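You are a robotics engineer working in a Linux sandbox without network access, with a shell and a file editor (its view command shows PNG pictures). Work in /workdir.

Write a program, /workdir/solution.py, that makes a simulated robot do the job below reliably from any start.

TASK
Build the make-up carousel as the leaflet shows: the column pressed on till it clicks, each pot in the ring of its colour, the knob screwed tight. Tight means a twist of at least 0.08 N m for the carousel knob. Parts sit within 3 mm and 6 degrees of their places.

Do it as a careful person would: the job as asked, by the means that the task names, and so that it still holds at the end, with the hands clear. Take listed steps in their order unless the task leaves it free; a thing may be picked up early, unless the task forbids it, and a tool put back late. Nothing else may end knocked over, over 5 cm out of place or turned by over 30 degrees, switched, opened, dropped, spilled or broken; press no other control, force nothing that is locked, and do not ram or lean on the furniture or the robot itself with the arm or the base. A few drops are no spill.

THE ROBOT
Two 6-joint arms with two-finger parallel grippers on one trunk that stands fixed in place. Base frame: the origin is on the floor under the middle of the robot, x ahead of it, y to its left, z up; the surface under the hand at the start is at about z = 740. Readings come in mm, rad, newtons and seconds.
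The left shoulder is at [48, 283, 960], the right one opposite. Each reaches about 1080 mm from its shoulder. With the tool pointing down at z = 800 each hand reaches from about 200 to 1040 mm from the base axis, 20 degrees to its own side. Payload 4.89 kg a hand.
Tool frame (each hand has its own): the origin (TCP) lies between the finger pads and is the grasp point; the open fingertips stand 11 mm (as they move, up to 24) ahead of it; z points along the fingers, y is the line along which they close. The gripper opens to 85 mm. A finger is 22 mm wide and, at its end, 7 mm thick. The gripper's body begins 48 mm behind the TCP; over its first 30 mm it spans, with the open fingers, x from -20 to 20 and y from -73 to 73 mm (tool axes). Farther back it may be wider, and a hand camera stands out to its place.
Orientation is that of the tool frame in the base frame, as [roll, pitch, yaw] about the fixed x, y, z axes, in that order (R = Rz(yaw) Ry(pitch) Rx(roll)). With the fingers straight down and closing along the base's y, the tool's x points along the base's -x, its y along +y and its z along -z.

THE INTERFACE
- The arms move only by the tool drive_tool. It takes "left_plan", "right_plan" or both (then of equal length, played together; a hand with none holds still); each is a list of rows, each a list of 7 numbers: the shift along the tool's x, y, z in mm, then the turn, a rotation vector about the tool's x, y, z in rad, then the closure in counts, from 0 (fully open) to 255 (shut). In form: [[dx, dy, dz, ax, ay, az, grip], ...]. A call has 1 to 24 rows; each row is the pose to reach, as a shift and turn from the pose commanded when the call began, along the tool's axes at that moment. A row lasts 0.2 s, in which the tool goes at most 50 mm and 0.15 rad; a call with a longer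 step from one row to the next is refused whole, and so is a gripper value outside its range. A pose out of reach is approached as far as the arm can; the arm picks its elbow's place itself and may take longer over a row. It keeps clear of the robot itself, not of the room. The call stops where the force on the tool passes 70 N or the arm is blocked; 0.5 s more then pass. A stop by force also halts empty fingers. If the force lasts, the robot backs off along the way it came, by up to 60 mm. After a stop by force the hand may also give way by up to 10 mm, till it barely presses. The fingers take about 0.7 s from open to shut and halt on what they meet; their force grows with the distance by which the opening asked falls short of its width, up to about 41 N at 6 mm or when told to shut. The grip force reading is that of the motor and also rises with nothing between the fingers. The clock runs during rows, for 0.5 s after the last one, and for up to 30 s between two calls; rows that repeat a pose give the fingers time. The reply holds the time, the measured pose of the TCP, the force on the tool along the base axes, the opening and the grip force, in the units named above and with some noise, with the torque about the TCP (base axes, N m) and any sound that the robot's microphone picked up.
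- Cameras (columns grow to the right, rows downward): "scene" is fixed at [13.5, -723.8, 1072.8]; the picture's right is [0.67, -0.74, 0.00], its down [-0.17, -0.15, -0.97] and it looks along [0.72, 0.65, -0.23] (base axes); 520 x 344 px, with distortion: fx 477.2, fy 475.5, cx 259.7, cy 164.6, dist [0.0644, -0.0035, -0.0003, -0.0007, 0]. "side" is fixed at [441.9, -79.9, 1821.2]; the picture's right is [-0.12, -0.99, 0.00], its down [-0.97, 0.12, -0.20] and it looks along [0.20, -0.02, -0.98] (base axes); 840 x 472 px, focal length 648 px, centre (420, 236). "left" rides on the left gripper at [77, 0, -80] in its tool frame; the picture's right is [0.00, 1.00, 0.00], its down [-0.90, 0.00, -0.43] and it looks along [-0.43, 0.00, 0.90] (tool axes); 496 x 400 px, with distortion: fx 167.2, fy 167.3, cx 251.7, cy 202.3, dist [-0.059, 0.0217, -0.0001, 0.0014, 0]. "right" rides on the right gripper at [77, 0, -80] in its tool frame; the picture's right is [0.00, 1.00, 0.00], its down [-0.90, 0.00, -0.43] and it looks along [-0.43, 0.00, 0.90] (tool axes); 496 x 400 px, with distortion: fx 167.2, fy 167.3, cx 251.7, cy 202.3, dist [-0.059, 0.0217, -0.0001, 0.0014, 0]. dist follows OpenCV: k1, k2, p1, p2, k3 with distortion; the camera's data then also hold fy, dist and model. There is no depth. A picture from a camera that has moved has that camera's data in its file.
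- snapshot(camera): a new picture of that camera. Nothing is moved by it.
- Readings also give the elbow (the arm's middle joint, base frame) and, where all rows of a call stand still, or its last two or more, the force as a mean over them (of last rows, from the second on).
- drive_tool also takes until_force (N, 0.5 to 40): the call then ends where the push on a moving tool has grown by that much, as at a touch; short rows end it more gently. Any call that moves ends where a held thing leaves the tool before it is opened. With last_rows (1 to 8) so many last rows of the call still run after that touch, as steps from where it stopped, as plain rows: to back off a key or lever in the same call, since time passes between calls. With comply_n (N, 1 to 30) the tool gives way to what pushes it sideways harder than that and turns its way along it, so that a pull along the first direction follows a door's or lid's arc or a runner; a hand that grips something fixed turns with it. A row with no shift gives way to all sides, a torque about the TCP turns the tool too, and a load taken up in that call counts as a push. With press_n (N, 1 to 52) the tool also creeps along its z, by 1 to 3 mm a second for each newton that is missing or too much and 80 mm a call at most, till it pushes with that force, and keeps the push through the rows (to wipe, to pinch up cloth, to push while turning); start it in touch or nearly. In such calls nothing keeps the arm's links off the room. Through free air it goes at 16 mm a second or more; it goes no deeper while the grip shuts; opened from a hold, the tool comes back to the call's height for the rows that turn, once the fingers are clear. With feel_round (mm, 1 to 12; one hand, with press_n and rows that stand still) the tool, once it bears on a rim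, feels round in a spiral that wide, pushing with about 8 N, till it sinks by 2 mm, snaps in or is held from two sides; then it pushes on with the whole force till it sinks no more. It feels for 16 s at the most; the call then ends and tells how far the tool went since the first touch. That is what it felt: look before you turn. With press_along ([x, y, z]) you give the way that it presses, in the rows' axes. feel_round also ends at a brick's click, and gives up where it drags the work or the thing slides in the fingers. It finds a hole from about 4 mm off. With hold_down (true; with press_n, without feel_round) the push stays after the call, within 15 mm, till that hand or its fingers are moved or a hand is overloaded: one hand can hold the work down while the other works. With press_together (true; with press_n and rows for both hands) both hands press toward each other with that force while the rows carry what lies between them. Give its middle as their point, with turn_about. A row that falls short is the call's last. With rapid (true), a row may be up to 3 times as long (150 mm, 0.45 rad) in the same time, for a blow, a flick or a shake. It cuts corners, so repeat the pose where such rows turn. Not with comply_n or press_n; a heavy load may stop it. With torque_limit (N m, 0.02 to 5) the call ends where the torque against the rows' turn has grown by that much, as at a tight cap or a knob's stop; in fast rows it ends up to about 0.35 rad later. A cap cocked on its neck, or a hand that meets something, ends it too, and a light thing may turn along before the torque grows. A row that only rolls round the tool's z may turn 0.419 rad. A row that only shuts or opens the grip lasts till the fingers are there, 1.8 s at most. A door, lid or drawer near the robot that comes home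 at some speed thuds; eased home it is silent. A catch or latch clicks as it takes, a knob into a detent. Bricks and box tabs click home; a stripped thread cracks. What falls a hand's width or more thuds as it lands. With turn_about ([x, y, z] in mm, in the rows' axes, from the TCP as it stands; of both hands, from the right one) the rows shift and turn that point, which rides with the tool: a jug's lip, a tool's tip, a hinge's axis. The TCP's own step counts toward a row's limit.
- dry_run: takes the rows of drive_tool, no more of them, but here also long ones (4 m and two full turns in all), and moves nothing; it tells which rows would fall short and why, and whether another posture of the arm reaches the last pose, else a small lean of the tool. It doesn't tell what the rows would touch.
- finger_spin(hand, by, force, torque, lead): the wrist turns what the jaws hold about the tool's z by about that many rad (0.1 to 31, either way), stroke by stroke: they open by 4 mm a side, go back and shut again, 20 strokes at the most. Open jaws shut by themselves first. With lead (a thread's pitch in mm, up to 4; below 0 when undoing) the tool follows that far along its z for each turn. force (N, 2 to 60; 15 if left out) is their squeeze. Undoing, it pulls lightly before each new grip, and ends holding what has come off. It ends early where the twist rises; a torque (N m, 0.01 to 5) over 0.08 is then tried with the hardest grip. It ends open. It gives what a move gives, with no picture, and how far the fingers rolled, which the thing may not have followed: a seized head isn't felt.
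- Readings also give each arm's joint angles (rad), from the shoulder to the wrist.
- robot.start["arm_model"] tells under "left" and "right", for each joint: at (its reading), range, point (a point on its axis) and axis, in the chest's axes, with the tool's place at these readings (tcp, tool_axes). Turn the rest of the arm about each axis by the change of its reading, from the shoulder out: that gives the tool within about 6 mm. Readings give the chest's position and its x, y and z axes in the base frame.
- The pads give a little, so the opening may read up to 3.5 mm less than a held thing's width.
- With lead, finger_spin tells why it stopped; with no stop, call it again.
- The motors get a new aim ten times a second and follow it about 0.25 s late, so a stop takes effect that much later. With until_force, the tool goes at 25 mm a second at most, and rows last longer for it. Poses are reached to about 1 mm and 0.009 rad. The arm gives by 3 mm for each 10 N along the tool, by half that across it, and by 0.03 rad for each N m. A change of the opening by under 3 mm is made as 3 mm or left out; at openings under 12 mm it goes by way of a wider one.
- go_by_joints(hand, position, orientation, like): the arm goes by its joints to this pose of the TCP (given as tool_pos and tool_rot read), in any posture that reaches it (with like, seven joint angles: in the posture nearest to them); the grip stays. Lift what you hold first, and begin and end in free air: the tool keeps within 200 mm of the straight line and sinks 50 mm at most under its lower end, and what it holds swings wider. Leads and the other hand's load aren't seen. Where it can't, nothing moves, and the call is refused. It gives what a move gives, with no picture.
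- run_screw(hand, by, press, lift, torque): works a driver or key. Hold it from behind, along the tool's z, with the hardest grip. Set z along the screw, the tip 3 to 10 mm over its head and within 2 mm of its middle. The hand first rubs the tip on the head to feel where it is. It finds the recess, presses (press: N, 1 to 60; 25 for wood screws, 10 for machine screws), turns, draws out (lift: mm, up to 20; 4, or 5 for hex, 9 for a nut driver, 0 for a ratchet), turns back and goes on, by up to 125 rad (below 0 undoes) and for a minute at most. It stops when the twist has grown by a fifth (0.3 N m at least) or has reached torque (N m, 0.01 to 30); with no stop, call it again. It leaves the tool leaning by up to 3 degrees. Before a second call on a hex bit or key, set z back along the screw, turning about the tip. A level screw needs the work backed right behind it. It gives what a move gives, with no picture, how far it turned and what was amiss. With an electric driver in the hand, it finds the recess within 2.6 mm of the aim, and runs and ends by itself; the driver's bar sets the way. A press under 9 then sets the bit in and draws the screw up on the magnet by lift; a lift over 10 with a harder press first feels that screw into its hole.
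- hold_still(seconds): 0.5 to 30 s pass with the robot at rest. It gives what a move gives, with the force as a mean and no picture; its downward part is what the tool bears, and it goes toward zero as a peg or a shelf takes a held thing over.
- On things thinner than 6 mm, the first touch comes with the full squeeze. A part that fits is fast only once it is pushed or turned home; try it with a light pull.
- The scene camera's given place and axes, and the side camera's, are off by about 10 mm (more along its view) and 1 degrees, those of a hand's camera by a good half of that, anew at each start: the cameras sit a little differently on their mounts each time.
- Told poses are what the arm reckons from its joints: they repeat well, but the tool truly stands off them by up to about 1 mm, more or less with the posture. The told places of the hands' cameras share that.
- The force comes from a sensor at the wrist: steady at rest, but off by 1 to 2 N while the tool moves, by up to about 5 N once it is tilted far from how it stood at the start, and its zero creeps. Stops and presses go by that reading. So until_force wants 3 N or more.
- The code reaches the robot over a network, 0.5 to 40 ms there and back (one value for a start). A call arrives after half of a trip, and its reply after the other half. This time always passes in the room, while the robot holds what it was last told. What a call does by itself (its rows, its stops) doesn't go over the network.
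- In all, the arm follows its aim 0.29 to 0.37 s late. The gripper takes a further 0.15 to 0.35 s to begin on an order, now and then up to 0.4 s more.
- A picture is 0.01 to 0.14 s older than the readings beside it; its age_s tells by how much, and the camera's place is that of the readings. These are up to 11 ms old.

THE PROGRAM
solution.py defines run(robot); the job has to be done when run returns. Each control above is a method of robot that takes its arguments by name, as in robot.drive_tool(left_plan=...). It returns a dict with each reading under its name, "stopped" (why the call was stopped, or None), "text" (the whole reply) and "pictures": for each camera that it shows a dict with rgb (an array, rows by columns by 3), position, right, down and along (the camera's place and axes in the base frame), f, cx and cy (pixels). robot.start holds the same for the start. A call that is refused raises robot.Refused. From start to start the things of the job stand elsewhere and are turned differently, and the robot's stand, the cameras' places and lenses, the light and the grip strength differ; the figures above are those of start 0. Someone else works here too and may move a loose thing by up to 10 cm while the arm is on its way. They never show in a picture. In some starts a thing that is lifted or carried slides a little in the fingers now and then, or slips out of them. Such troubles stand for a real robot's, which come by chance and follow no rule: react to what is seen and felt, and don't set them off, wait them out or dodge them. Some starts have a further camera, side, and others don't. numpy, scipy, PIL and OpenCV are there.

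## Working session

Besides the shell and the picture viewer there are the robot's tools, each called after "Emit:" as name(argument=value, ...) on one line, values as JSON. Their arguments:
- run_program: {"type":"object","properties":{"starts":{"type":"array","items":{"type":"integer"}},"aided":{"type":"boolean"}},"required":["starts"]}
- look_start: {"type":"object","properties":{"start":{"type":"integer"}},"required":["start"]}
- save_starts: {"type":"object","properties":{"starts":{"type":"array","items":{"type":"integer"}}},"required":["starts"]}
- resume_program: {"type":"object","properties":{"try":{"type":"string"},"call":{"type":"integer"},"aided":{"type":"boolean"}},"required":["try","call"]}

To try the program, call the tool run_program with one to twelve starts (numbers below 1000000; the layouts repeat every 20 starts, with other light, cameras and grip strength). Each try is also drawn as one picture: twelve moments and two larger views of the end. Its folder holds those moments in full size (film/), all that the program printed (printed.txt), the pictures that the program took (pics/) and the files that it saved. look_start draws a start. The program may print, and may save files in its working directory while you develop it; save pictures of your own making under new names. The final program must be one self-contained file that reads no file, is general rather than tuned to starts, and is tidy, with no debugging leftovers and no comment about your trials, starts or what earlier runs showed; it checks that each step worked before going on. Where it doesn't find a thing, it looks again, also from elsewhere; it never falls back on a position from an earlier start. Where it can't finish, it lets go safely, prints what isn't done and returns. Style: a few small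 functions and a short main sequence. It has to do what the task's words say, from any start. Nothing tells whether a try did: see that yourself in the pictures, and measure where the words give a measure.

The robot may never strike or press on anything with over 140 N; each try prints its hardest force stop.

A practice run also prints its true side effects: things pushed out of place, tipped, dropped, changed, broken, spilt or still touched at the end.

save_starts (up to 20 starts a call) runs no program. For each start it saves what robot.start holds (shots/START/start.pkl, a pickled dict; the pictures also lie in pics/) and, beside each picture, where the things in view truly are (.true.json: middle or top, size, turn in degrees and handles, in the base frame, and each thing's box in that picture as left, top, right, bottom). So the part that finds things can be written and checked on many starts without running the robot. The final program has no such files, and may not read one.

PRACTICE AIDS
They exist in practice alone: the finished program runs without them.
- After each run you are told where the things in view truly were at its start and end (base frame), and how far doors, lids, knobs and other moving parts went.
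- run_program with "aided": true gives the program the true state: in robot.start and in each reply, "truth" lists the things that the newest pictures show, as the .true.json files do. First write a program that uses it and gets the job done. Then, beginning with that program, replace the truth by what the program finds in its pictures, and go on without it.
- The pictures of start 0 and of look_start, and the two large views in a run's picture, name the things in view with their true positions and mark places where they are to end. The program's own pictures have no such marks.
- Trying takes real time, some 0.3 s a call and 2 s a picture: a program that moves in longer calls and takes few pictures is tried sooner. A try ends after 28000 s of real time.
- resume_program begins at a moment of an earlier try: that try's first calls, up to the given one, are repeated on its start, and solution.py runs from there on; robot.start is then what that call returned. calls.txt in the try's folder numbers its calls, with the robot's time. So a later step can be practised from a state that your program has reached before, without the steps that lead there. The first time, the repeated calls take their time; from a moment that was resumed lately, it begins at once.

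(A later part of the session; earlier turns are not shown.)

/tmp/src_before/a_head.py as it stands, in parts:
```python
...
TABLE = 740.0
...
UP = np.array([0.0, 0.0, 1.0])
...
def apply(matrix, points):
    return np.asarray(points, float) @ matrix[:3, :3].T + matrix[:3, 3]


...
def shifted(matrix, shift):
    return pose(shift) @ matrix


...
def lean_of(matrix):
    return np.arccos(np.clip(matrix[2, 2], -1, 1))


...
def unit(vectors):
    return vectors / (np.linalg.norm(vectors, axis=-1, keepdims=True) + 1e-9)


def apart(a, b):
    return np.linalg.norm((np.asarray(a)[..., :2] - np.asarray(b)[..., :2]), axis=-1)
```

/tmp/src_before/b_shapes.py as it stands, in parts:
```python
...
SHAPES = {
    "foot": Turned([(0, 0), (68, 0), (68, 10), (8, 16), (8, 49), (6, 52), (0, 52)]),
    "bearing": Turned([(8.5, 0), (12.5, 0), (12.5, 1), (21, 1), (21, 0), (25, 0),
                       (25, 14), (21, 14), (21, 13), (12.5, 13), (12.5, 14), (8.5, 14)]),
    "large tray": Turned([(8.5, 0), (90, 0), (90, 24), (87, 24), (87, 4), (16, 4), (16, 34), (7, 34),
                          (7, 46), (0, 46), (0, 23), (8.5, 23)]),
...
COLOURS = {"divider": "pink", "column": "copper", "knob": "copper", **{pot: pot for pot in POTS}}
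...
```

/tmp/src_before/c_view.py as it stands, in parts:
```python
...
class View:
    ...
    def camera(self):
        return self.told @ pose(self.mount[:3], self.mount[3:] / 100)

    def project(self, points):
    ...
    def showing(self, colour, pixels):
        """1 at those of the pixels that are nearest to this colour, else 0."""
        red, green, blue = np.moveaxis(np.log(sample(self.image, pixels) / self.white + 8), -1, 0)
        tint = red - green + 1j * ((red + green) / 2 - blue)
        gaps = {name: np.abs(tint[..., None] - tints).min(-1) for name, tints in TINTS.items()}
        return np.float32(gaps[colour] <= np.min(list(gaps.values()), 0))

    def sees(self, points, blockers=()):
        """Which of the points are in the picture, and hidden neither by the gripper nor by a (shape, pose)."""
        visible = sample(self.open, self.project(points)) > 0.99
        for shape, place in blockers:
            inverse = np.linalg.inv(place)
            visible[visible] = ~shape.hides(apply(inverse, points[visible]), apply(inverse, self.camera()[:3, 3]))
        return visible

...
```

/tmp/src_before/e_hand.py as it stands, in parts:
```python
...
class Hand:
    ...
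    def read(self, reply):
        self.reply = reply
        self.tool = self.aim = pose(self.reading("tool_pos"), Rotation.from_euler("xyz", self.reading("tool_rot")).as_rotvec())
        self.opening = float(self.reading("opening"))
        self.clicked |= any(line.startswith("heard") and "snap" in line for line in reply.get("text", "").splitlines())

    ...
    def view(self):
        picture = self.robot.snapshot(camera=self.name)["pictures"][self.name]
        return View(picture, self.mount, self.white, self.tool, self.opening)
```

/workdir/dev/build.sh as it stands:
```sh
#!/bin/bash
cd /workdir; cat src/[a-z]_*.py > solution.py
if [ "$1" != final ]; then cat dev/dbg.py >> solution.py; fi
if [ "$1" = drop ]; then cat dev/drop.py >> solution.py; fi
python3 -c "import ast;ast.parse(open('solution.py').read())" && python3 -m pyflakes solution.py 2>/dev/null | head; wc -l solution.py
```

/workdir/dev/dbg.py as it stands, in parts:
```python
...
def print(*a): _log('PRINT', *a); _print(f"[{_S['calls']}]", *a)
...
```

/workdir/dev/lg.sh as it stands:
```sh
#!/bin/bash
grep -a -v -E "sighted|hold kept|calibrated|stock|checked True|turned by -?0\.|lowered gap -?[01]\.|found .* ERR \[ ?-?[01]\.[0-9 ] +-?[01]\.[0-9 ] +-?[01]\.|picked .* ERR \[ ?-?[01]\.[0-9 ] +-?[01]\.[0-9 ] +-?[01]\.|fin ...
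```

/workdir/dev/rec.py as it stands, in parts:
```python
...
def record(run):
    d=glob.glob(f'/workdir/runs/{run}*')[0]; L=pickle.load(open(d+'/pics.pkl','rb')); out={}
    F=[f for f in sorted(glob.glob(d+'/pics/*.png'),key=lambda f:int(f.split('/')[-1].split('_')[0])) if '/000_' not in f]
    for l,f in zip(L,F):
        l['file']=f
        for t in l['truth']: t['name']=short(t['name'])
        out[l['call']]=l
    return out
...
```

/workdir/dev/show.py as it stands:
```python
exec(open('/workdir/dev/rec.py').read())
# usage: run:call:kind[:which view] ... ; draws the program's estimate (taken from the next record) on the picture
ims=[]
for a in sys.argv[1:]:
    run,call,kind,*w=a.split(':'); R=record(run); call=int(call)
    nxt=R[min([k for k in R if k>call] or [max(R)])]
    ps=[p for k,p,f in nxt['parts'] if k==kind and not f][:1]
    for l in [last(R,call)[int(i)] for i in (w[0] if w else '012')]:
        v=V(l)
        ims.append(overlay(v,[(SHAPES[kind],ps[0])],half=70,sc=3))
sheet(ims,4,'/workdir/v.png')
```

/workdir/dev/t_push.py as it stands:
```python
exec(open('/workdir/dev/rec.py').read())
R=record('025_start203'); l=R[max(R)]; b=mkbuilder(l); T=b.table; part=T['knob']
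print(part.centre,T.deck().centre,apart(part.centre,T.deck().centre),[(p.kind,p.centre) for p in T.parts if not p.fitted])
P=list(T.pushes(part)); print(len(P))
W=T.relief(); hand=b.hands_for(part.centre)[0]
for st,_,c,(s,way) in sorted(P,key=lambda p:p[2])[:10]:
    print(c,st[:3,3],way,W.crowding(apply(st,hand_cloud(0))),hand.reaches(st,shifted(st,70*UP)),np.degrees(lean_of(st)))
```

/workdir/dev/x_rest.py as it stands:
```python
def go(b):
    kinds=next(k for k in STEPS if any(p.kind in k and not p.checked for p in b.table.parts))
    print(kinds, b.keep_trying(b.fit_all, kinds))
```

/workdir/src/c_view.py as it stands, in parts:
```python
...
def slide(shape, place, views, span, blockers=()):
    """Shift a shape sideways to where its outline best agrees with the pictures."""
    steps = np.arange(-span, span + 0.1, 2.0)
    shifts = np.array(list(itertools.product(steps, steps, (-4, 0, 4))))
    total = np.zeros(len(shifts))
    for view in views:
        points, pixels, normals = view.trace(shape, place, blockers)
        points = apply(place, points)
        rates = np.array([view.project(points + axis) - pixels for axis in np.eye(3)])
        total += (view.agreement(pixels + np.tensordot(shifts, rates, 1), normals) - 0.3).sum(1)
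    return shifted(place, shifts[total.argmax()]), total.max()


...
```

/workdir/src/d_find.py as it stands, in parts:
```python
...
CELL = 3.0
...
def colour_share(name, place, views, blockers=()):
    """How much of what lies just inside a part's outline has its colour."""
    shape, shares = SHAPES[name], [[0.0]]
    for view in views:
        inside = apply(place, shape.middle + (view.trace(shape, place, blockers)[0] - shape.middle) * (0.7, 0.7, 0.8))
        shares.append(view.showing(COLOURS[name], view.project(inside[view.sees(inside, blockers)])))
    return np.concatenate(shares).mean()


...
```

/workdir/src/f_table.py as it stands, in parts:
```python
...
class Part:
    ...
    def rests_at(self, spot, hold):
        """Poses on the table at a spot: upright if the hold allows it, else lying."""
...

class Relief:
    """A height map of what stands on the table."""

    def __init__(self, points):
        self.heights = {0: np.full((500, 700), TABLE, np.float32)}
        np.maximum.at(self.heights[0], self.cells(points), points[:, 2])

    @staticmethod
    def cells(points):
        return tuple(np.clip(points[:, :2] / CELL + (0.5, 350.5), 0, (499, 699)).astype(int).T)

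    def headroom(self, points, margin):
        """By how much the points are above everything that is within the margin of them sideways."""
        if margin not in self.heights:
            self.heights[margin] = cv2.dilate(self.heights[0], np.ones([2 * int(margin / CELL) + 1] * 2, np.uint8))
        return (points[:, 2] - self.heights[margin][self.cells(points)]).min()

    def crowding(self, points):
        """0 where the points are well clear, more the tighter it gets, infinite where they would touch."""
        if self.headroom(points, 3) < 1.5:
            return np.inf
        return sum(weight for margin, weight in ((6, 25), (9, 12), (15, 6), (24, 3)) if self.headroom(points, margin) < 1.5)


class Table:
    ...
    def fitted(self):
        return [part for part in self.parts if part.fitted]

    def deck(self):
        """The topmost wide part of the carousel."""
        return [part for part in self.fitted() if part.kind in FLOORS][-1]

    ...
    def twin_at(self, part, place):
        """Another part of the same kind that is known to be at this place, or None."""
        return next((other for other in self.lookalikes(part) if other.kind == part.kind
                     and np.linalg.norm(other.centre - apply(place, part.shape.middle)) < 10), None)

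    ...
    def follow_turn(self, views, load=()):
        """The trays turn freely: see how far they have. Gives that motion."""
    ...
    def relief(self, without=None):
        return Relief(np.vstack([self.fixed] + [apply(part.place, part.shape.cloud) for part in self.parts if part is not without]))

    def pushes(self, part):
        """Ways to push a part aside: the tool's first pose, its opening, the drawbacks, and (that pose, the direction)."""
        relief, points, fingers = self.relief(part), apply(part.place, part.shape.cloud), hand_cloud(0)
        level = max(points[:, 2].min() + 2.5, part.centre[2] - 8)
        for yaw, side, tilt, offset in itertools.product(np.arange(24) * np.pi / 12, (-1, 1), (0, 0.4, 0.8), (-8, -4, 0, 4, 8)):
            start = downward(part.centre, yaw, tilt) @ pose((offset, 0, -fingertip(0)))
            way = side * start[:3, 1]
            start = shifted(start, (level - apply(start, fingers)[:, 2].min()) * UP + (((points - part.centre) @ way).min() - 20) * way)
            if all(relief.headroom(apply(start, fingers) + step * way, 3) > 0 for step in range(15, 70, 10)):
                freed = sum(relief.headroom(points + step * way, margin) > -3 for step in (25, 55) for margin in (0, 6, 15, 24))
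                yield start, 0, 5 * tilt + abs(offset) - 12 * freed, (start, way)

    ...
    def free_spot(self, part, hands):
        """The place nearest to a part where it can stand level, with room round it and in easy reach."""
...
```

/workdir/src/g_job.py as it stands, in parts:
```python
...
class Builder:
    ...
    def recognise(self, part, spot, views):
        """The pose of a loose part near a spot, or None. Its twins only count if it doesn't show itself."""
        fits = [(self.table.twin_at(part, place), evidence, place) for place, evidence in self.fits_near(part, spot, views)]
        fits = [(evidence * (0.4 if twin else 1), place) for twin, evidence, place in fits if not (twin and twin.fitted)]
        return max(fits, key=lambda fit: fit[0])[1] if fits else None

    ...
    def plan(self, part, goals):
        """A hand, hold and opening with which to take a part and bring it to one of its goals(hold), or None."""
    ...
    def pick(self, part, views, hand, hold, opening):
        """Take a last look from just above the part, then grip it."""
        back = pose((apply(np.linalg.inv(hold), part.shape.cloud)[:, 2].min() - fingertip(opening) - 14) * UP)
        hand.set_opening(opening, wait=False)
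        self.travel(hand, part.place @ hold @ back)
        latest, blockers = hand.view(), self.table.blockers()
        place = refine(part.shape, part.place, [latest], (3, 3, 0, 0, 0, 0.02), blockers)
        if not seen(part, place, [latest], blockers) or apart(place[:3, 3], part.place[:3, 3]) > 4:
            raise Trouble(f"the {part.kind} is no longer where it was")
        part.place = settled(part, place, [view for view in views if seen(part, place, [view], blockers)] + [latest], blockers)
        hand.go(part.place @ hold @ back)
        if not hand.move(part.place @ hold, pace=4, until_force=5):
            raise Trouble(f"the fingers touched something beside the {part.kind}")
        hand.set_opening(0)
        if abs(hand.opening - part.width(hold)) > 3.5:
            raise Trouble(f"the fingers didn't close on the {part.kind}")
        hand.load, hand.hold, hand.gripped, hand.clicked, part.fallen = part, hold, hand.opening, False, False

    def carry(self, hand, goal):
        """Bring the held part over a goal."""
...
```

View /workdir/v.png

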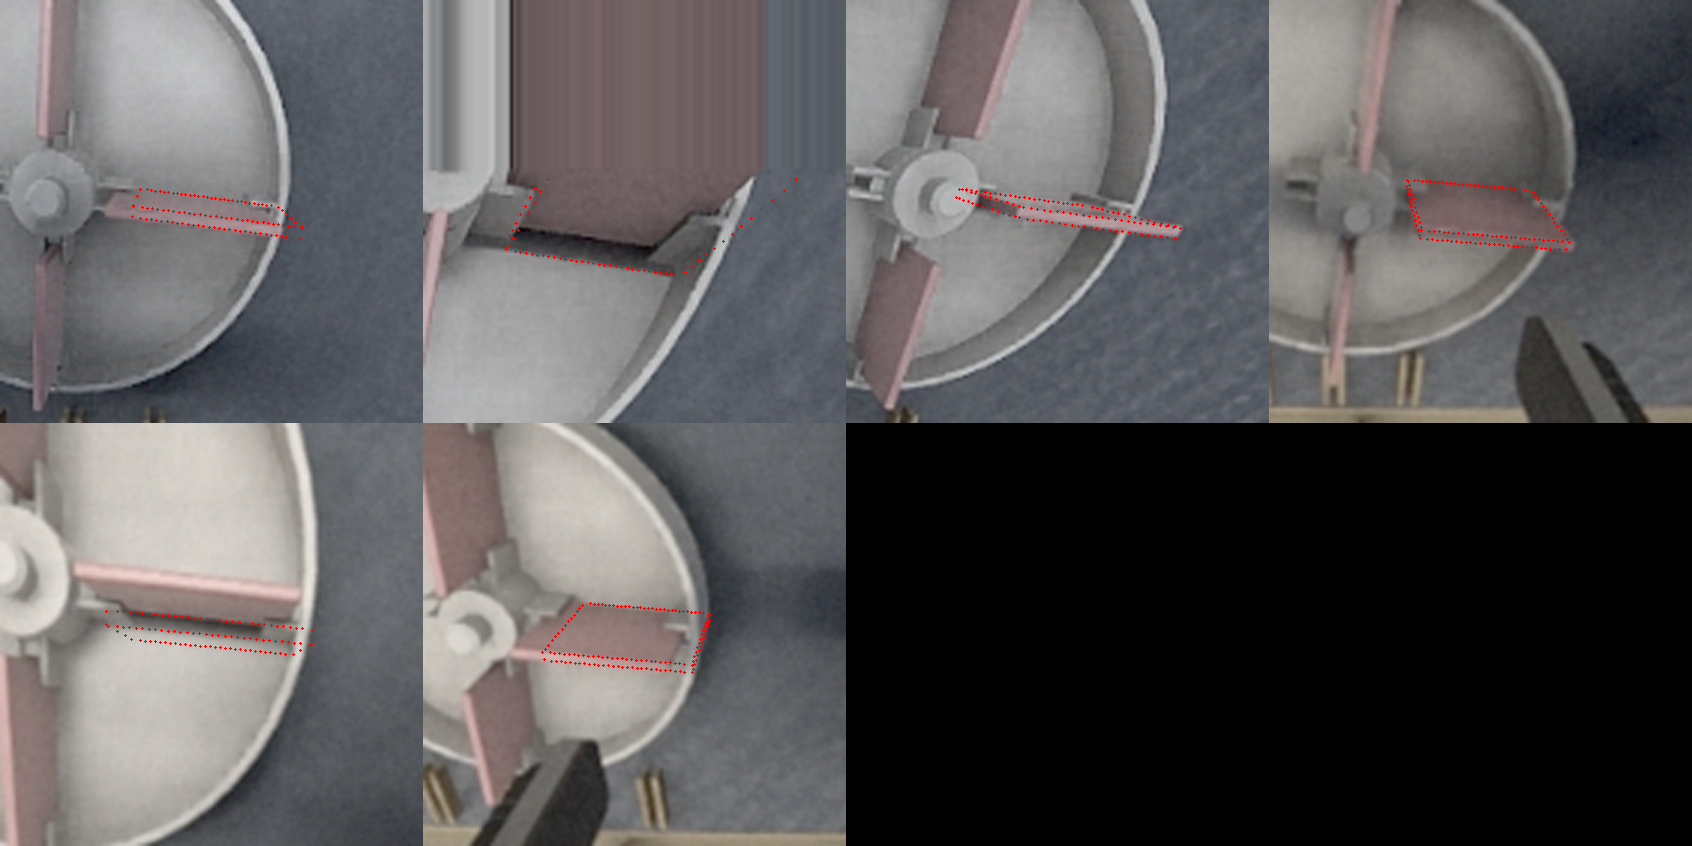

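```bash
cd /workdir; python3 - <<'EOF'
def sub(p,old,new):
    s=open(p).read(); assert s.count(old)==1,(p,old,s.count(old)); open(p,'w').write(s.replace(old,new))
D,F,G='src/d_find.py','src/f_table.py','src/g_job.py'
sub(F,'(0, 0.4, 0.8), (-8, -4, 0, 4, 8))','(0, 0.5, 0.9), range(-15, 16, 5))')
sub(D,'''    """How much of what lies just inside a part's outline has its colour."""
    shape, shares = SHAPES[name], [[0.0]]
''','''    """How much of what lies just inside a part's outline has its colour, leaving out where a twin is behind."""
    shape, shares = SHAPES[name], [[0.0] * 5]
    twins = [blocker for blocker in blockers if blocker[0] is shape]
''')
sub(D,'''        shares.append(view.showing(COLOURS[name], view.project(inside[view.sees(inside, blockers)])))
''','''        own = view.sees(inside, blockers) & view.sees(2 * inside - view.camera()[:3, 3], twins)
        shares.append(view.showing(COLOURS[name], view.project(inside[own])))
''')
sub(G,'''        fits = [(self.table.twin_at(part, place), evidence''','''        if part.fallen and self.table.fitted() and apart(self.table.deck().centre, spot) < 180:
            self.table.follow_turn(views)
        fits = [(self.table.twin_at(part, place), evidence''')
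EOF
python3 dev/t_push.py; python3 dev/t_rec.py 021_start209 021_start200
```

```text
[586.99 -49.29 767.59] [ 610.22 -143.84  912.  ] 97.361729917809 [('knob', array([586.99, -49.29, 767.59]))]
6
-4.5 [623.8  -20.94 783.3 ] [-1.  0.  0.] 46 True 128.4337984382259
2.5 [545.75 -34.21 783.3 ] [ 0.97  0.26 -0.  ] 21 True 128.4337984382259
2.5 [615.39 -15.55 783.3 ] [-0.97 -0.26  0.  ] 21 True 128.4337984382259
7.5 [544.94 -31.21 783.3 ] [ 0.97  0.26 -0.  ] 21 True 128.4337984382259
7.5 [614.59 -12.55 783.3 ] [-0.97 -0.26  0.  ] 9 True 128.4337984382259
19.5 [551.24 -20.94 783.3 ] [ 1. -0. -0.] 9 True 128.4337984382259
start209 207 divider at [ 776. -105.  762.] err 0.6 lean 89 90   18s
start209 213 divider at [ 776. -105.  763.] err 0.9 lean 90 90   9s
start209 282 divider at [864. -18. 778.] err 8.2 lean 48 42   22s
start209 289 divider NONE, nearest truth 9
start200 144 divider at [695. -38. 805.] err 1.4 lean 1 0  SEAT 23s
start200 156 divider at [790. -82. 771.] err 1.8 lean 0 0   11s
```

```bash
cd /workdir; python3 dev/mkresume.py 021_start203 566 dev/x_rest.py; grep -a -n -E "DROPPED|slipped" runs/021_start209/log.txt runs/021_start206/log.txt runs/021_start217/log.txt runs/021_start207/log.txt runs/021_start208/log.txt | cut -c1-150
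```

```text
1511 solution.py
runs/021_start209/log.txt:44:[ 199  327.0] DROPPED divider row 6 of 13 [666.  -46.8 895.5]
runs/021_start209/log.txt:45:[ 200  328.3] PRINT Trouble: the divider slipped out of the fingers.
runs/021_start209/log.txt:63:[ 274  475.2] DROPPED divider row 9 of 21 [710.1 -58.  895.9]
runs/021_start209/log.txt:64:[ 275  476.5] PRINT Trouble: the divider slipped out of the fingers.
runs/021_start206/log.txt:16:[ 100  171.0] DROPPED large tray row 14 of 15 [593.9 -88.6 863.9]
runs/021_start206/log.txt:17:[ 101  172.4] PRINT Trouble: the large tray slipped out of the fingers.
runs/021_start206/log.txt:24:[ 128  227.1] DROPPED divider row 8 of 12 [646.1 -79.5 891.4]
runs/021_start206/log.txt:25:[ 129  228.6] PRINT Trouble: the divider slipped out of the fingers.
runs/021_start217/log.txt:42:[ 196  325.6] DROPPED divider row 9 of 14 [631.1 -77.8 893.8]
runs/021_start217/log.txt:43:[ 197  326.9] PRINT Trouble: the divider slipped out of the fingers.
runs/021_start207/log.txt:15:[  95  160.7] DROPPED bearing row 5 of 23 [520.4   8.  879.8]
runs/021_start207/log.txt:16:[  96  162.5] PRINT Trouble: the bearing slipped out of the fingers.
runs/021_start207/log.txt:22:[ 115  202.1] PRINT Trouble: the bearing slipped out of the fingers.
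runs/021_start207/log.txt:35:[ 159  281.8] DROPPED large tray row 11 of 15 [581.3 -63.1 907.7]
runs/021_start207/log.txt:36:[ 160  283.5] PRINT Trouble: the large tray slipped out of the fingers.
runs/021_start208/log.txt:23:[ 121  194.3] DROPPED divider row 9 of 11 [626.8  58.2 878.4]
runs/021_start208/log.txt:24:[ 122  195.7] PRINT Trouble: the divider slipped out of the fingers.
runs/021_start208/log.txt:62:[ 370  804.5] DROPPED column row 6 of 13 [548.7 140.  944.6]
runs/021_start208/log.txt:63:[ 371  805.7] PRINT Trouble: the column slipped out of the fingers.
runs/021_start208/log.txt:95:[ 480  995.0] DROPPED purple row 8 of 15 [ 520.   -60.3 1016.5]
runs/021_start208/log.txt:96:[ 481  996.5] PRINT Trouble: the purple slipped out of the fingers.
runs/021_start208/log.txt:115:[ 548 1120.2] DROPPED teal row 12 of 23 [ 528.1   -2.2 1000.3]
runs/021_start208/log.txt:116:[ 549 1122.1] PRINT Trouble: the teal slipped out of the fingers.
```

Emit:
resume_program(try="021_start203", call=566, aided=true)

```text
start 203: the program ran to its end; ended at 1322 s after 80 calls; force stops 0; side effects: none; picture: runs/026_start203/film.png
truly, at the start (base frame, mm): carousel foot middle [592.0, -174.0, 774.0], turned 25.0 degrees; bearing ring middle [546.0, 6.0, 755.0], turned 10.0 degrees; large carousel tray middle [730.0, 120.0, 771.0], turned -177.0 degrees; tray divider middle [790.0, -88.0, 771.0], turned 0.0 degrees; tray divider middle [790.0, -136.0, 771.0], turned 0.0 degrees; tray divider middle [790.0, -184.0, 771.0], turned 0.0 degrees; tray divider middle [790.0, -232.0, 771.0], turned 0.0 degrees; small carousel tray middle [735.0, -385.0, 773.0], turned -90.0 degrees; teal brush pot middle [687.0, -531.0, 763.0], turned -54.0 degrees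; purple brush pot middle [567.0, -301.0, 772.0], turned -105.0 degrees; yellow brush pot middle [499.0, -475.0, 764.0], turned -143.0 degrees; carousel column middle [560.0, 65.0, 817.0], turned -90.0 degrees; carousel knob middle [532.0, 180.0, 763.0], turned 37.0 degrees; carousel parts board middle [675.0, -160.0, 750.0], turned -90.0 degrees
truly, at the end (base frame, mm): carousel foot middle [609.0, -144.0, 774.0], turned 25.0 degrees; large carousel tray middle [609.0, -145.0, 802.0], turned 177.0 degrees; tray divider middle [612.0, -92.0, 807.0], turned -93.0 degrees; tray divider middle [607.0, -198.0, 804.0], turned 87.0 degrees; tray divider middle [557.0, -142.0, 806.0], turned -3.0 degrees; tray divider middle [662.0, -147.0, 805.0], turned -3.0 degrees; small carousel tray middle [609.0, -147.0, 913.0], turned -18.0 degrees; teal brush pot middle [596.0, -189.0, 908.0], turned -7.0 degrees; purple brush pot middle [652.0, -138.0, 916.0], turned 148.0 degrees; yellow brush pot middle [580.0, -114.0, 912.0], turned 169.0 degrees; carousel column middle [609.0, -146.0, 882.0], turned -87.0 degrees; carousel knob middle [595.0, -54.0, 767.0], turned -78.0 degrees; carousel parts board middle [675.0, -160.0, 750.0], turned -90.0 degrees; carousel leaflet middle [970.0, -160.0, 873.0], turned -90.0 degrees
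[572] Trouble: there is no room to grip the knob.
[578] Trouble: there is no room to grip the knob.
[589] Trouble: there is no room to grip the knob.
[602] Trouble: there is no room to grip the knob.
[614] Trouble: there is no room to grip the knob.
[622] Trouble: there is no room to grip the knob.
[628] Trouble: there is no room to grip the knob.
[634] Trouble: there is no room to grip the knob.
[640] Trouble: there is no room to grip the knob.
[646] Trouble: there is no room to grip the knob.
[646] ['knob'] False
```

```bash
cd /workdir; python3 - <<'EOF'
def sub(p,old,new):
    s=open(p).read(); assert s.count(old)==1,(p,old,s.count(old)); open(p,'w').write(s.replace(old,new))
D,F,G='src/d_find.py','src/f_table.py','src/g_job.py'
s=open(F).read()
old=s[s.index('class Relief:'):s.index('    def crowding(')]
new='''class Relief:
    """Height maps of what stands on the table: the top of the loose things, and the carousel's top and underside."""

    def __init__(self, loose, carousel):
        maps = np.full((3, 500, 700), -9999, np.float32)
        maps[0] = TABLE
        for heights, points, sign in zip(maps, (loose, carousel, carousel), (1, 1, -1)):
            np.maximum.at(heights, self.cells(points), sign * points[:, 2])
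        self.maps = {0: np.dstack(maps)}

    @staticmethod
    def cells(points):
        return tuple(np.clip(points[:, :2] / CELL + (0.5, 350.5), 0, (499, 699)).astype(int).T)

    def headroom(self, points, margin):
        """By how much the points clear, in height, everything that is within the margin of them sideways."""
        if margin not in self.maps:
            self.maps[margin] = cv2.dilate(self.maps[0], np.ones([2 * int(margin / CELL) + 1] * 2, np.uint8))
        over_loose, over, under = (points[:, 2:] * (1, 1, -1) - self.maps[margin][self.cells(points)]).T
        return np.minimum(over_loose, np.maximum(over, under - 2)).min()

'''
open(F,'w').write(s.replace(old,new))
sub(F,'''        return Relief(np.vstack([self.fixed] + [apply(part.place, part.shape.cloud) for part in self.parts if part is not without]))
''','''        loose, carousel = ([apply(part.place, part.shape.cloud) for part in self.parts if part is not without and part.fitted == fitted]
                           for fitted in (False, True))
        return Relief(np.vstack([self.fixed, *loose]), np.vstack([np.zeros((0, 3)), *carousel]))

    def way_out(self, part):
        """The shift that brings a part out from under the large tray's rim, if it is there."""
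        tray, points = self["large tray"], apply(part.place, part.shape.cloud)
        depth = tray.shape.radius + 6 - apart(points[points[:, 2] < tray.place[2, 3]], tray.centre).min(initial=np.inf)
        return unit((part.centre - tray.centre) * (1, 1, 0)) * (depth + 5) + 2 * UP if tray.fitted and depth > 0 else np.zeros(3)
''')
sub(F,'range(-15, 16, 5))','(-4, 0, 4))')
sub(G,'''hand.gripped, hand.clicked, part.fallen = part, hold, hand.opening, False, False
''','''hand.gripped, hand.clicked, part.fallen = part, hold, hand.opening, False, False
        hand.go(shifted(hand.aim, self.table.way_out(part)), pace=10)
''')
EOF
cat >> dev/t_push.py <<'EOF'
spot=T.free_spot(part,[hand]); pl=b.plan(part,lambda hold: part.rests_at(spot,hold)); print(spot,pl and (pl[0].name,(part.place@pl[1])[:3,3],180-np.degrees(lean_of(part.place@pl[1])),pl[2]),T.way_out(part))
EOF
python3 dev/t_push.py;  python3 dev/mkresume.py 021_start203 566 dev/x_rest.py
```

```text
[586.99 -49.29 767.59] [ 610.22 -143.84  912.  ] 97.361729917809 [('knob', array([586.99, -49.29, 767.59]))]
0
[582.5  54.5 748. ] ('right', array([582.84, -36.94, 770.14]), np.float64(61.86113800936373), 50) [-5.19 21.11  2.  ]
1524 solution.py
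```

Emit:
resume_program(try="021_start203", call=566, aided=true)

```text
start 203: the program ran to its end; ended at 1221 s after 80 calls; force stops 0; side effects: none; picture: runs/027_start203/film.png
truly, at the start (base frame, mm): carousel foot middle [592.0, -174.0, 774.0], turned 25.0 degrees; bearing ring middle [546.0, 6.0, 755.0], turned 10.0 degrees; large carousel tray middle [730.0, 120.0, 771.0], turned -177.0 degrees; tray divider middle [790.0, -88.0, 771.0], turned 0.0 degrees; tray divider middle [790.0, -136.0, 771.0], turned 0.0 degrees; tray divider middle [790.0, -184.0, 771.0], turned 0.0 degrees; tray divider middle [790.0, -232.0, 771.0], turned 0.0 degrees; small carousel tray middle [735.0, -385.0, 773.0], turned -90.0 degrees; teal brush pot middle [687.0, -531.0, 763.0], turned -54.0 degrees; purple brush pot middle [567.0, -301.0, 772.0], turned -105.0 degrees; yellow brush pot middle [499.0, -475.0, 764.0], turned -143.0 degrees; carousel column middle [560.0, 65.0, 817.0], turned -90.0 degrees; carousel knob middle [532.0, 180.0, 763.0], turned 37.0 degrees; carousel parts board middle [675.0, -160.0, 750.0], turned -90.0 degrees
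truly, at the end (base frame, mm): carousel foot middle [609.0, -144.0, 774.0], turned 25.0 degrees; large carousel tray middle [610.0, -143.0, 801.0], turned -178.0 degrees; tray divider middle [608.0, -91.0, 805.0], turned -88.0 degrees; tray divider middle [612.0, -197.0, 805.0], turned 91.0 degrees; tray divider middle [558.0, -145.0, 805.0], turned 2.0 degrees; tray divider middle [663.0, -142.0, 805.0], turned 2.0 degrees; small carousel tray middle [610.0, -143.0, 912.0], turned -13.0 degrees; teal brush pot middle [600.0, -186.0, 908.0], turned -2.0 degrees; purple brush pot middle [651.0, -131.0, 915.0], turned 153.0 degrees; yellow brush pot middle [578.0, -113.0, 911.0], turned 173.0 degrees; carousel column middle [610.0, -143.0, 881.0], turned -82.0 degrees; carousel knob middle [610.0, -143.0, 960.0], turned 14.0 degrees; carousel parts board middle [675.0, -160.0, 750.0], turned -90.0 degrees; carousel leaflet middle [970.0, -160.0, 873.0], turned -90.0 degrees
[597] Trouble: the fingers touched something beside the knob.
[646] ['knob'] True
```

```bash
cd /workdir; dev/lg.sh 027_start203 200; python3 dev/mkresume.py 021_start209 275 dev/x_rest.py
```

```text
[ 566    0.0] ==== fit knob
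[ 572 1046.6] move aside knob [591.5  54.5 748. ]
[ 593 1104.8] move aside knob [593.8  51.3 748. ]
[ 597 1114.0] PRINT Trouble: the fingers touched something beside the knob.
[ 597 1114.0] ==== fit knob
[ 603 1123.6] move aside knob [594.1  51.4 748. ]
[ 636 1203.9]    reply finger_spin ['fingers rolled: 6.283', 'strokes: 3']
[ 646 1220.9] PRINT ['knob'] True
[ 646 1220.9] END real 315 s cpu 21 {'drive_tool': 221, 'snapshot': 15, 'finger_spin': 58}
1524 solution.py
```

Emit:
resume_program(try="021_start209", call=275, aided=true)

```text
start 209: the program ran to its end; ended at 1236 s after 331 calls; force stops 0; side effects: spin divider2 is still touched; picture: runs/028_start209/film.png
truly, at the start (base frame, mm): carousel foot middle [635.0, -60.0, 774.0], turned -90.0 degrees; bearing ring middle [517.0, -94.0, 755.0], turned -72.0 degrees; large carousel tray middle [727.0, 264.0, 771.0], turned -96.0 degrees; tray divider middle [790.0, 12.0, 771.0], turned 0.0 degrees; tray divider middle [790.0, -36.0, 771.0], turned 0.0 degrees; tray divider middle [790.0, -84.0, 771.0], turned 0.0 degrees; tray divider middle [790.0, -132.0, 771.0], turned 0.0 degrees; small carousel tray middle [704.0, -360.0, 773.0], turned 108.0 degrees; teal brush pot middle [504.0, -223.0, 763.0], turned 42.0 degrees; purple brush pot middle [631.0, -166.0, 772.0], turned 55.0 degrees; yellow brush pot middle [471.0, -348.0, 760.0], turned 73.0 degrees; carousel column middle [560.0, 165.0, 817.0], turned -90.0 degrees; carousel knob middle [522.0, 265.0, 763.0], turned -18.0 degrees; carousel parts board middle [675.0, -60.0, 750.0], turned -90.0 degrees; carousel leaflet middle [970.0, -60.0, 873.0], turned -90.0 degrees
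truly, at the end (base frame, mm): carousel foot middle [635.0, -27.0, 774.0], turned -90.0 degrees; bearing ring middle [634.0, -27.0, 771.0], turned -75.0 degrees; large carousel tray middle [635.0, -26.0, 801.0], turned -40.0 degrees; tray divider middle [595.0, 8.0, 805.0], turned 140.0 degrees; tray divider middle [603.0, -67.0, 851.0], turned -129.0 degrees; tray divider middle [601.0, -66.0, 805.0], turned 49.0 degrees; tray divider middle [669.0, 13.0, 805.0], turned 50.0 degrees; small carousel tray middle [704.0, -360.0, 773.0], turned 108.0 degrees; teal brush pot middle [503.0, -223.0, 762.0], turned 42.0 degrees; purple brush pot middle [631.0, -166.0, 772.0], turned 55.0 degrees; yellow brush pot middle [471.0, -348.0, 760.0], turned 73.0 degrees; carousel column middle [560.0, 165.0, 817.0], turned -90.0 degrees; carousel knob middle [522.0, 265.0, 763.0], turned -19.0 degrees; carousel parts board middle [675.0, -60.0, 750.0], turned -90.0 degrees; carousel leaflet middle [970.0, -60.0, 873.0], turned -90.0 degrees
[323] Trouble: the divider doesn't go into its place.
[354] Trouble: the divider doesn't go into its place.
[385] Trouble: the divider doesn't go into its place.
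[416] Trouble: the divider doesn't go into its place.
[447] Trouble: the divider doesn't go into its place.
[478] Trouble: the divider doesn't go into its place.
[509] Trouble: the divider doesn't go into its place.
[543] Trouble: the divider doesn't go into its place.
[575] Trouble: the divider doesn't go into its place.
[606] Trouble: the divider doesn't go into its place.
[606] ['divider'] False
```

```bash
cd /workdir; dev/lg.sh 028_start209 200; python3 dev/mkresume.py 021_start206 129 dev/x_rest.py
```

```text
[ 275    0.0] ==== fit divider
[ 287  513.4] move aside divider [437.   63.5 740. ]
[ 320  575.4] lowered gap 46.0 goal [608.6 -72.2 782. ] off [0.5 0. ] F [-0.6 -0.3  2. ]
[ 321  592.8]    reply drive_tool ['the left tool went since the first touch: [-0.2, 0.6, -0.2]'] [608.6 -71.7 880.1]
[ 322  594.1] pressed 10 {'feel_round': 4} [608.5 -71.2 880.3] [0.  0.1 4.1]
[ 323  595.2] PRINT Trouble: the divider doesn't go into its place.
[ 329  605.8] ==== fit divider
[ 351  644.5] lowered gap 45.4 goal [607.3 -71.5 782. ] off [ 1.  -0.5] F [-0.4 -2.   1.4]
[ 352  661.9]    reply drive_tool ['the right tool went since the first touch: [-0.7, 0.8, -0.1]'] [604.6 -74.9 879.1]
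[ 353  663.2] pressed 10 {'feel_round': 4} [604.3 -74.8 879.3] [ 0.6 -1.9  3.7]
[ 354  664.2] PRINT Trouble: the divider doesn't go into its place.
[ 360  675.1] ==== fit divider
[ 382  713.4] lowered gap 46.1 goal [607.1 -71.3 782. ] off [ 0.9 -0.6] F [-0.4  0.   1.4]
[ 383  730.8]    reply drive_tool ['the left tool went since the first touch: [1.2, -0.5, -0.1]'] [607.7 -72.  880.2]
[ 384  732.1] pressed 10 {'feel_round': 4} [607.1 -72.3 880.4] [-0.4 -0.2  2.1]
[ 385  733.2] PRINT Trouble: the divider doesn't go into its place.
[ 391  744.0] ==== fit divider
[ 413  783.5] lowered gap 45.7 goal [605.9 -70.7 782. ] off [-0.1  0.1] F [ 0.  -3.7  0.3]
[ 414  800.9]    reply drive_tool ['the right tool went since the first touch: [1.3, -0.5, -0.2]'] [601.5 -80.  875.2]
[ 415  802.2] pressed 10 {'feel_round': 4} [601.7 -80.  875.4] [-0.4 -3.6  3.8]
[ 416  803.3] PRINT Trouble: the divider doesn't go into its place.
[ 422  813.9] ==== fit divider
[ 444  851.7] lowered gap 45.3 goal [606.3 -70.6 782. ] off [0.5 0.1] F [ 0.  -0.4  1.8]
[ 445  869.0]    reply drive_tool ['the left tool went since the first touch: [-0.5, 0.6, -0.2]'] [605.7 -69.8 879.4]
[ 446  870.3] pressed 10 {'feel_round': 4} [606.2 -69.9 879.5] [-0.3  0.1  4.3]
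[ 447  871.5] PRINT Trouble: the divider doesn't go into its place.
[ 453  882.3] ==== fit divider
[ 475  921.9] lowered gap 45.5 goal [604.8 -69.9 782. ] off [1.1 0.3] F [ 0.3 -2.5  1.3]
[ 476  939.2]    reply drive_tool ['the right tool went since the first touch: [-0.3, 0.2, -0.3]'] [600.5 -75.8 878. ]
[ 477  940.5] pressed 10 {'feel_round': 4} [599.6 -75.9 878. ] [ 0.8 -2.6  3.2]
[ 478  941.7] PRINT Trouble: the divider doesn't go into its place.
[ 484  952.3] ==== fit divider
[ 506  991.4] lowered gap 45.8 goal [604.4 -69.5 782. ] off [ 0.6 -0.1] F [-0.1 -0.2  0.8]
[ 507 1008.7]    reply drive_tool ['the left tool went since the first touch: [0.9, -0.3, -0.3]'] [603.9 -73.3 879.4]
[ 508 1010.0] pressed 10 {'feel_round': 4} [603.6 -72.3 879.4] [-0.3 -0.4  4.1]
[ 509 1011.2] PRINT Trouble: the divider doesn't go into its place.
[ 515 1021.8] ==== fit divider
[ 540 1074.7] lowered gap 45.8 goal [603.  -68.4 782. ] off [ 0.1 -0.1] F [ 0.  -2.   1.3]
[ 541 1092.0]    reply drive_tool ['the right tool went since the first touch: [-1.4, -0.4, -0.5]'] [599.2 -72.7 882.6]
[ 542 1093.4] pressed 10 {'feel_round': 4} [599.6 -72.3 882.9] [ 1.1 -2.   3.8]
[ 543 1094.5] PRINT Trouble: the divider doesn't go into its place.
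[ 550 1108.4] ==== fit divider
[ 572 1148.1] lowered gap 46.3 goal [603.5 -68.8 782. ] off [ 0.6 -0.5] F [-0.4 -0.3  1.7]
[ 573 1165.4]    reply drive_tool ['the left tool went since the first touch: [1.1, -0.2, -0.3]'] [607.1 -66.  880. ]
[ 574 1166.8] pressed 10 {'feel_round': 4} [607.2 -66.1 880.2] [-0.6 -0.3  2.6]
[ 575 1167.8] PRINT Trouble: the divider doesn't go into its place.
[ 581 1178.4] ==== fit divider
[ 603 1216.4] lowered gap 46.2 goal [602.2 -67.7 782. ] off [0.8 0.7] F [-0.3 -1.2  1.4]
[ 604 1233.7]    reply drive_tool ['the right tool went since the first touch: [1.0, -0.5, -0.2]'] [602.8 -67.7 880.2]
[ 605 1235.0] pressed 10 {'feel_round': 4} [602.6 -67.6 880.5] [ 0.7 -1.1  2.5]
[ 606 1236.1] PRINT Trouble: the divider doesn't go into its place.
[ 606 1236.1] PRINT ['divider'] False
[ 606 1236.1] END real 2596 s cpu 51 {'drive_tool': 1845, 'snapshot': 55}
1524 solution.py
```

Emit:
resume_program(try="021_start206", call=129, aided=true)

```text
start 206: the program ran to its end; ended at 574 s after 125 calls; force stops 0; side effects: none; picture: runs/029_start206/film.png
truly, at the start (base frame, mm): carousel foot middle [593.0, -89.0, 774.0], turned 180.0 degrees; bearing ring middle [501.0, 140.0, 755.0], turned -87.0 degrees; large carousel tray middle [652.0, 232.0, 771.0], turned -87.0 degrees; tray divider middle [735.0, 73.0, 771.0], turned 3.0 degrees; tray divider middle [737.0, 25.0, 771.0], turned 3.0 degrees; tray divider middle [739.0, -23.0, 771.0], turned 3.0 degrees; tray divider middle [742.0, -71.0, 771.0], turned 3.0 degrees; small carousel tray middle [660.0, -307.0, 773.0], turned -165.0 degrees; teal brush pot middle [461.0, -225.0, 762.0], turned -158.0 degrees; purple brush pot middle [428.0, -146.0, 757.0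], turned -89.0 degrees; yellow brush pot middle [481.0, -332.0, 768.0], turned -76.0 degrees; carousel column middle [497.0, 214.0, 817.0], turned -87.0 degrees; carousel knob middle [519.0, 349.0, 763.0], turned -137.0 degrees; carousel parts board middle [623.0, -5.0, 750.0], turned -87.0 degrees
truly, at the end (base frame, mm): carousel foot middle [593.0, -89.0, 774.0], turned 180.0 degrees; bearing ring middle [594.0, -89.0, 771.0], turned -165.0 degrees; large carousel tray middle [593.0, -89.0, 801.0], turned -80.0 degrees; tray divider middle [722.0, -68.0, 779.0], turned 98.0 degrees; tray divider middle [646.0, -80.0, 805.0], turned 10.0 degrees; tray divider middle [542.0, -99.0, 805.0], turned 10.0 degrees; tray divider middle [742.0, -73.0, 771.0], turned 3.0 degrees; small carousel tray middle [660.0, -307.0, 773.0], turned -165.0 degrees; teal brush pot middle [461.0, -225.0, 762.0], turned -158.0 degrees; purple brush pot middle [428.0, -146.0, 757.0], turned -89.0 degrees; yellow brush pot middle [481.0, -332.0, 768.0], turned -76.0 degrees; carousel column middle [497.0, 214.0, 817.0], turned -87.0 degrees; carousel knob middle [519.0, 349.0, 763.0], turned -137.0 degrees; carousel parts board middle [623.0, -5.0, 750.0], turned -87.0 degrees; carousel leaflet middle [920.0, -10.0, 873.0], turned -90.0 degrees
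[142] Trouble: there is no room to grip the divider.
[148] Trouble: there is no room to grip the divider.
[154] Trouble: there is no room to grip the divider.
[218] Trouble: there is no room to grip the divider.
[224] Trouble: there is no room to grip the divider.
[230] Trouble: there is no room to grip the divider.
[236] Trouble: there is no room to grip the divider.
[242] Trouble: there is no room to grip the divider.
[248] Trouble: there is no room to grip the divider.
[254] Trouble: there is no room to grip the divider.
[254] ['divider'] False
```

```bash
cd /workdir; dev/lg.sh 029_start206 200
```

```text
[ 129    0.0] ==== fit divider
[ 142  270.9] move aside divider [605.  119.4 748. ]
[ 142  270.9] PRINT Trouble: there is no room to grip the divider.
[ 142  270.9] ==== fit divider
[ 148  302.6] move aside divider [605.  119.4 748. ]
[ 148  302.6] PRINT Trouble: there is no room to grip the divider.
[ 148  302.6] ==== fit divider
[ 154  333.6] found divider at [739.3 -75.9 774.5] lean 8.8 ERR [-2.7 -2.9  3.5] tt 7 yaw 3.0 [0.36, 0.56, 0.44]
[ 154  333.6] move aside divider [605.  119.4 748. ]
[ 154  333.6] PRINT Trouble: there is no room to grip the divider.
[ 154  333.6] ==== fit divider
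[ 189  400.1] ==== fit divider
[ 212  434.3] ==== fit divider
[ 218  442.5] found divider at [738.  -74.9 777. ] lean 14.9 ERR [-4.  -1.9  6. ] tt 7 yaw 3.0 [0.31, 0.65, 0.31]
[ 218  442.5] move aside divider [605.  119.4 748. ]
[ 218  442.5] PRINT Trouble: there is no room to grip the divider.
[ 218  442.5] ==== fit divider
[ 224  464.6] found divider at [738.4 -76.1 774. ] lean 7.4 ERR [-3.6 -3.1  3. ] tt 7 yaw 3.0 [0.33, 0.56, 0.37]
[ 224  464.6] move aside divider [605.  119.4 748. ]
[ 224  464.6] PRINT Trouble: there is no room to grip the divider.
[ 224  464.6] ==== fit divider
[ 230  484.1] move aside divider [605.  119.4 748. ]
[ 230  484.1] nudged divider True [array([ 429.9,  479.2, 1051.6]), array([ 702.5, -137.1,  915.2])]
[ 230  484.1] PRINT Trouble: there is no room to grip the divider.
[ 230  484.1] ==== fit divider
[ 236  507.1] move aside divider [605.  119.4 748. ]
[ 236  507.1] nudged divider True [array([ 429.9,  479.2, 1051.6]), array([ 702. , -137.3,  914.7])]
[ 236  507.1] PRINT Trouble: there is no room to grip the divider.
[ 236  507.1] ==== fit divider
[ 242  532.9] found divider at [740.3 -75.2 774. ] lean 8.8 ERR [-1.7 -2.2  3. ] tt 7 yaw 3.0 [0.34, 0.57, 0.4]
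[ 242  532.9] move aside divider [605.  119.4 748. ]
[ 242  532.9] nudged divider False [array([ 429.9,  479.2, 1051.6]), array([ 718.5, -146.7,  915.3])]
[ 242  532.9] PRINT Trouble: there is no room to grip the divider.
[ 242  532.9] ==== fit divider
[ 248  554.1] found divider at [738.  -75.5 776.1] lean 13.0 ERR [-4.  -2.5  5.1] tt 7 yaw 3.0 [0.31, 0.65, 0.34]
[ 248  554.1] move aside divider [605.  119.4 748. ]
[ 248  554.1] nudged divider False [array([ 429.9,  479.2, 1051.6]), array([ 720. , -145.6,  915.8])]
[ 248  554.1] PRINT Trouble: there is no room to grip the divider.
[ 248  554.1] ==== fit divider
[ 254  574.2] move aside divider [605.  119.4 748. ]
[ 254  574.2] nudged divider True [array([ 429.9,  479.2, 1051.6]), array([ 702.1, -137.8,  915.1])]
[ 254  574.2] PRINT Trouble: there is no room to grip the divider.
[ 254  574.2] PRINT ['divider'] False
[ 254  574.2] END real 860 s cpu 207 {'drive_tool': 359, 'snapshot': 26}
```

```bash
cd /workdir; python3 dev/show.py 029_start206:230:divider; python3 - <<'EOF'
exec(open('/workdir/dev/rec.py').read())
R=record('029_start206'); l=R[max(R)]
for k,p,f in l['parts']:
    if k=='divider': print(f,apply(p,SHAPES[k].middle),p[:3,:3].T.round(2).tolist())
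EOF
```

```text
False [722.24 -67.39 778.94] [[-0.03, 0.24, -0.97], [-0.15, 0.96, 0.24], [0.99, 0.15, 0.0]]
True [542.16 -98.06 804.87] [[0.98, 0.17, 0.01], [-0.17, 0.98, 0.0], [-0.01, -0.01, 1.0]]
True [646.54 -79.61 805.51] [[0.98, 0.17, 0.01], [-0.17, 0.98, 0.0], [-0.01, -0.01, 1.0]]
False [737.96 -75.5  776.08] [[-0.97, -0.07, 0.22], [0.06, -1.0, -0.02], [0.22, -0.01, 0.97]]
```

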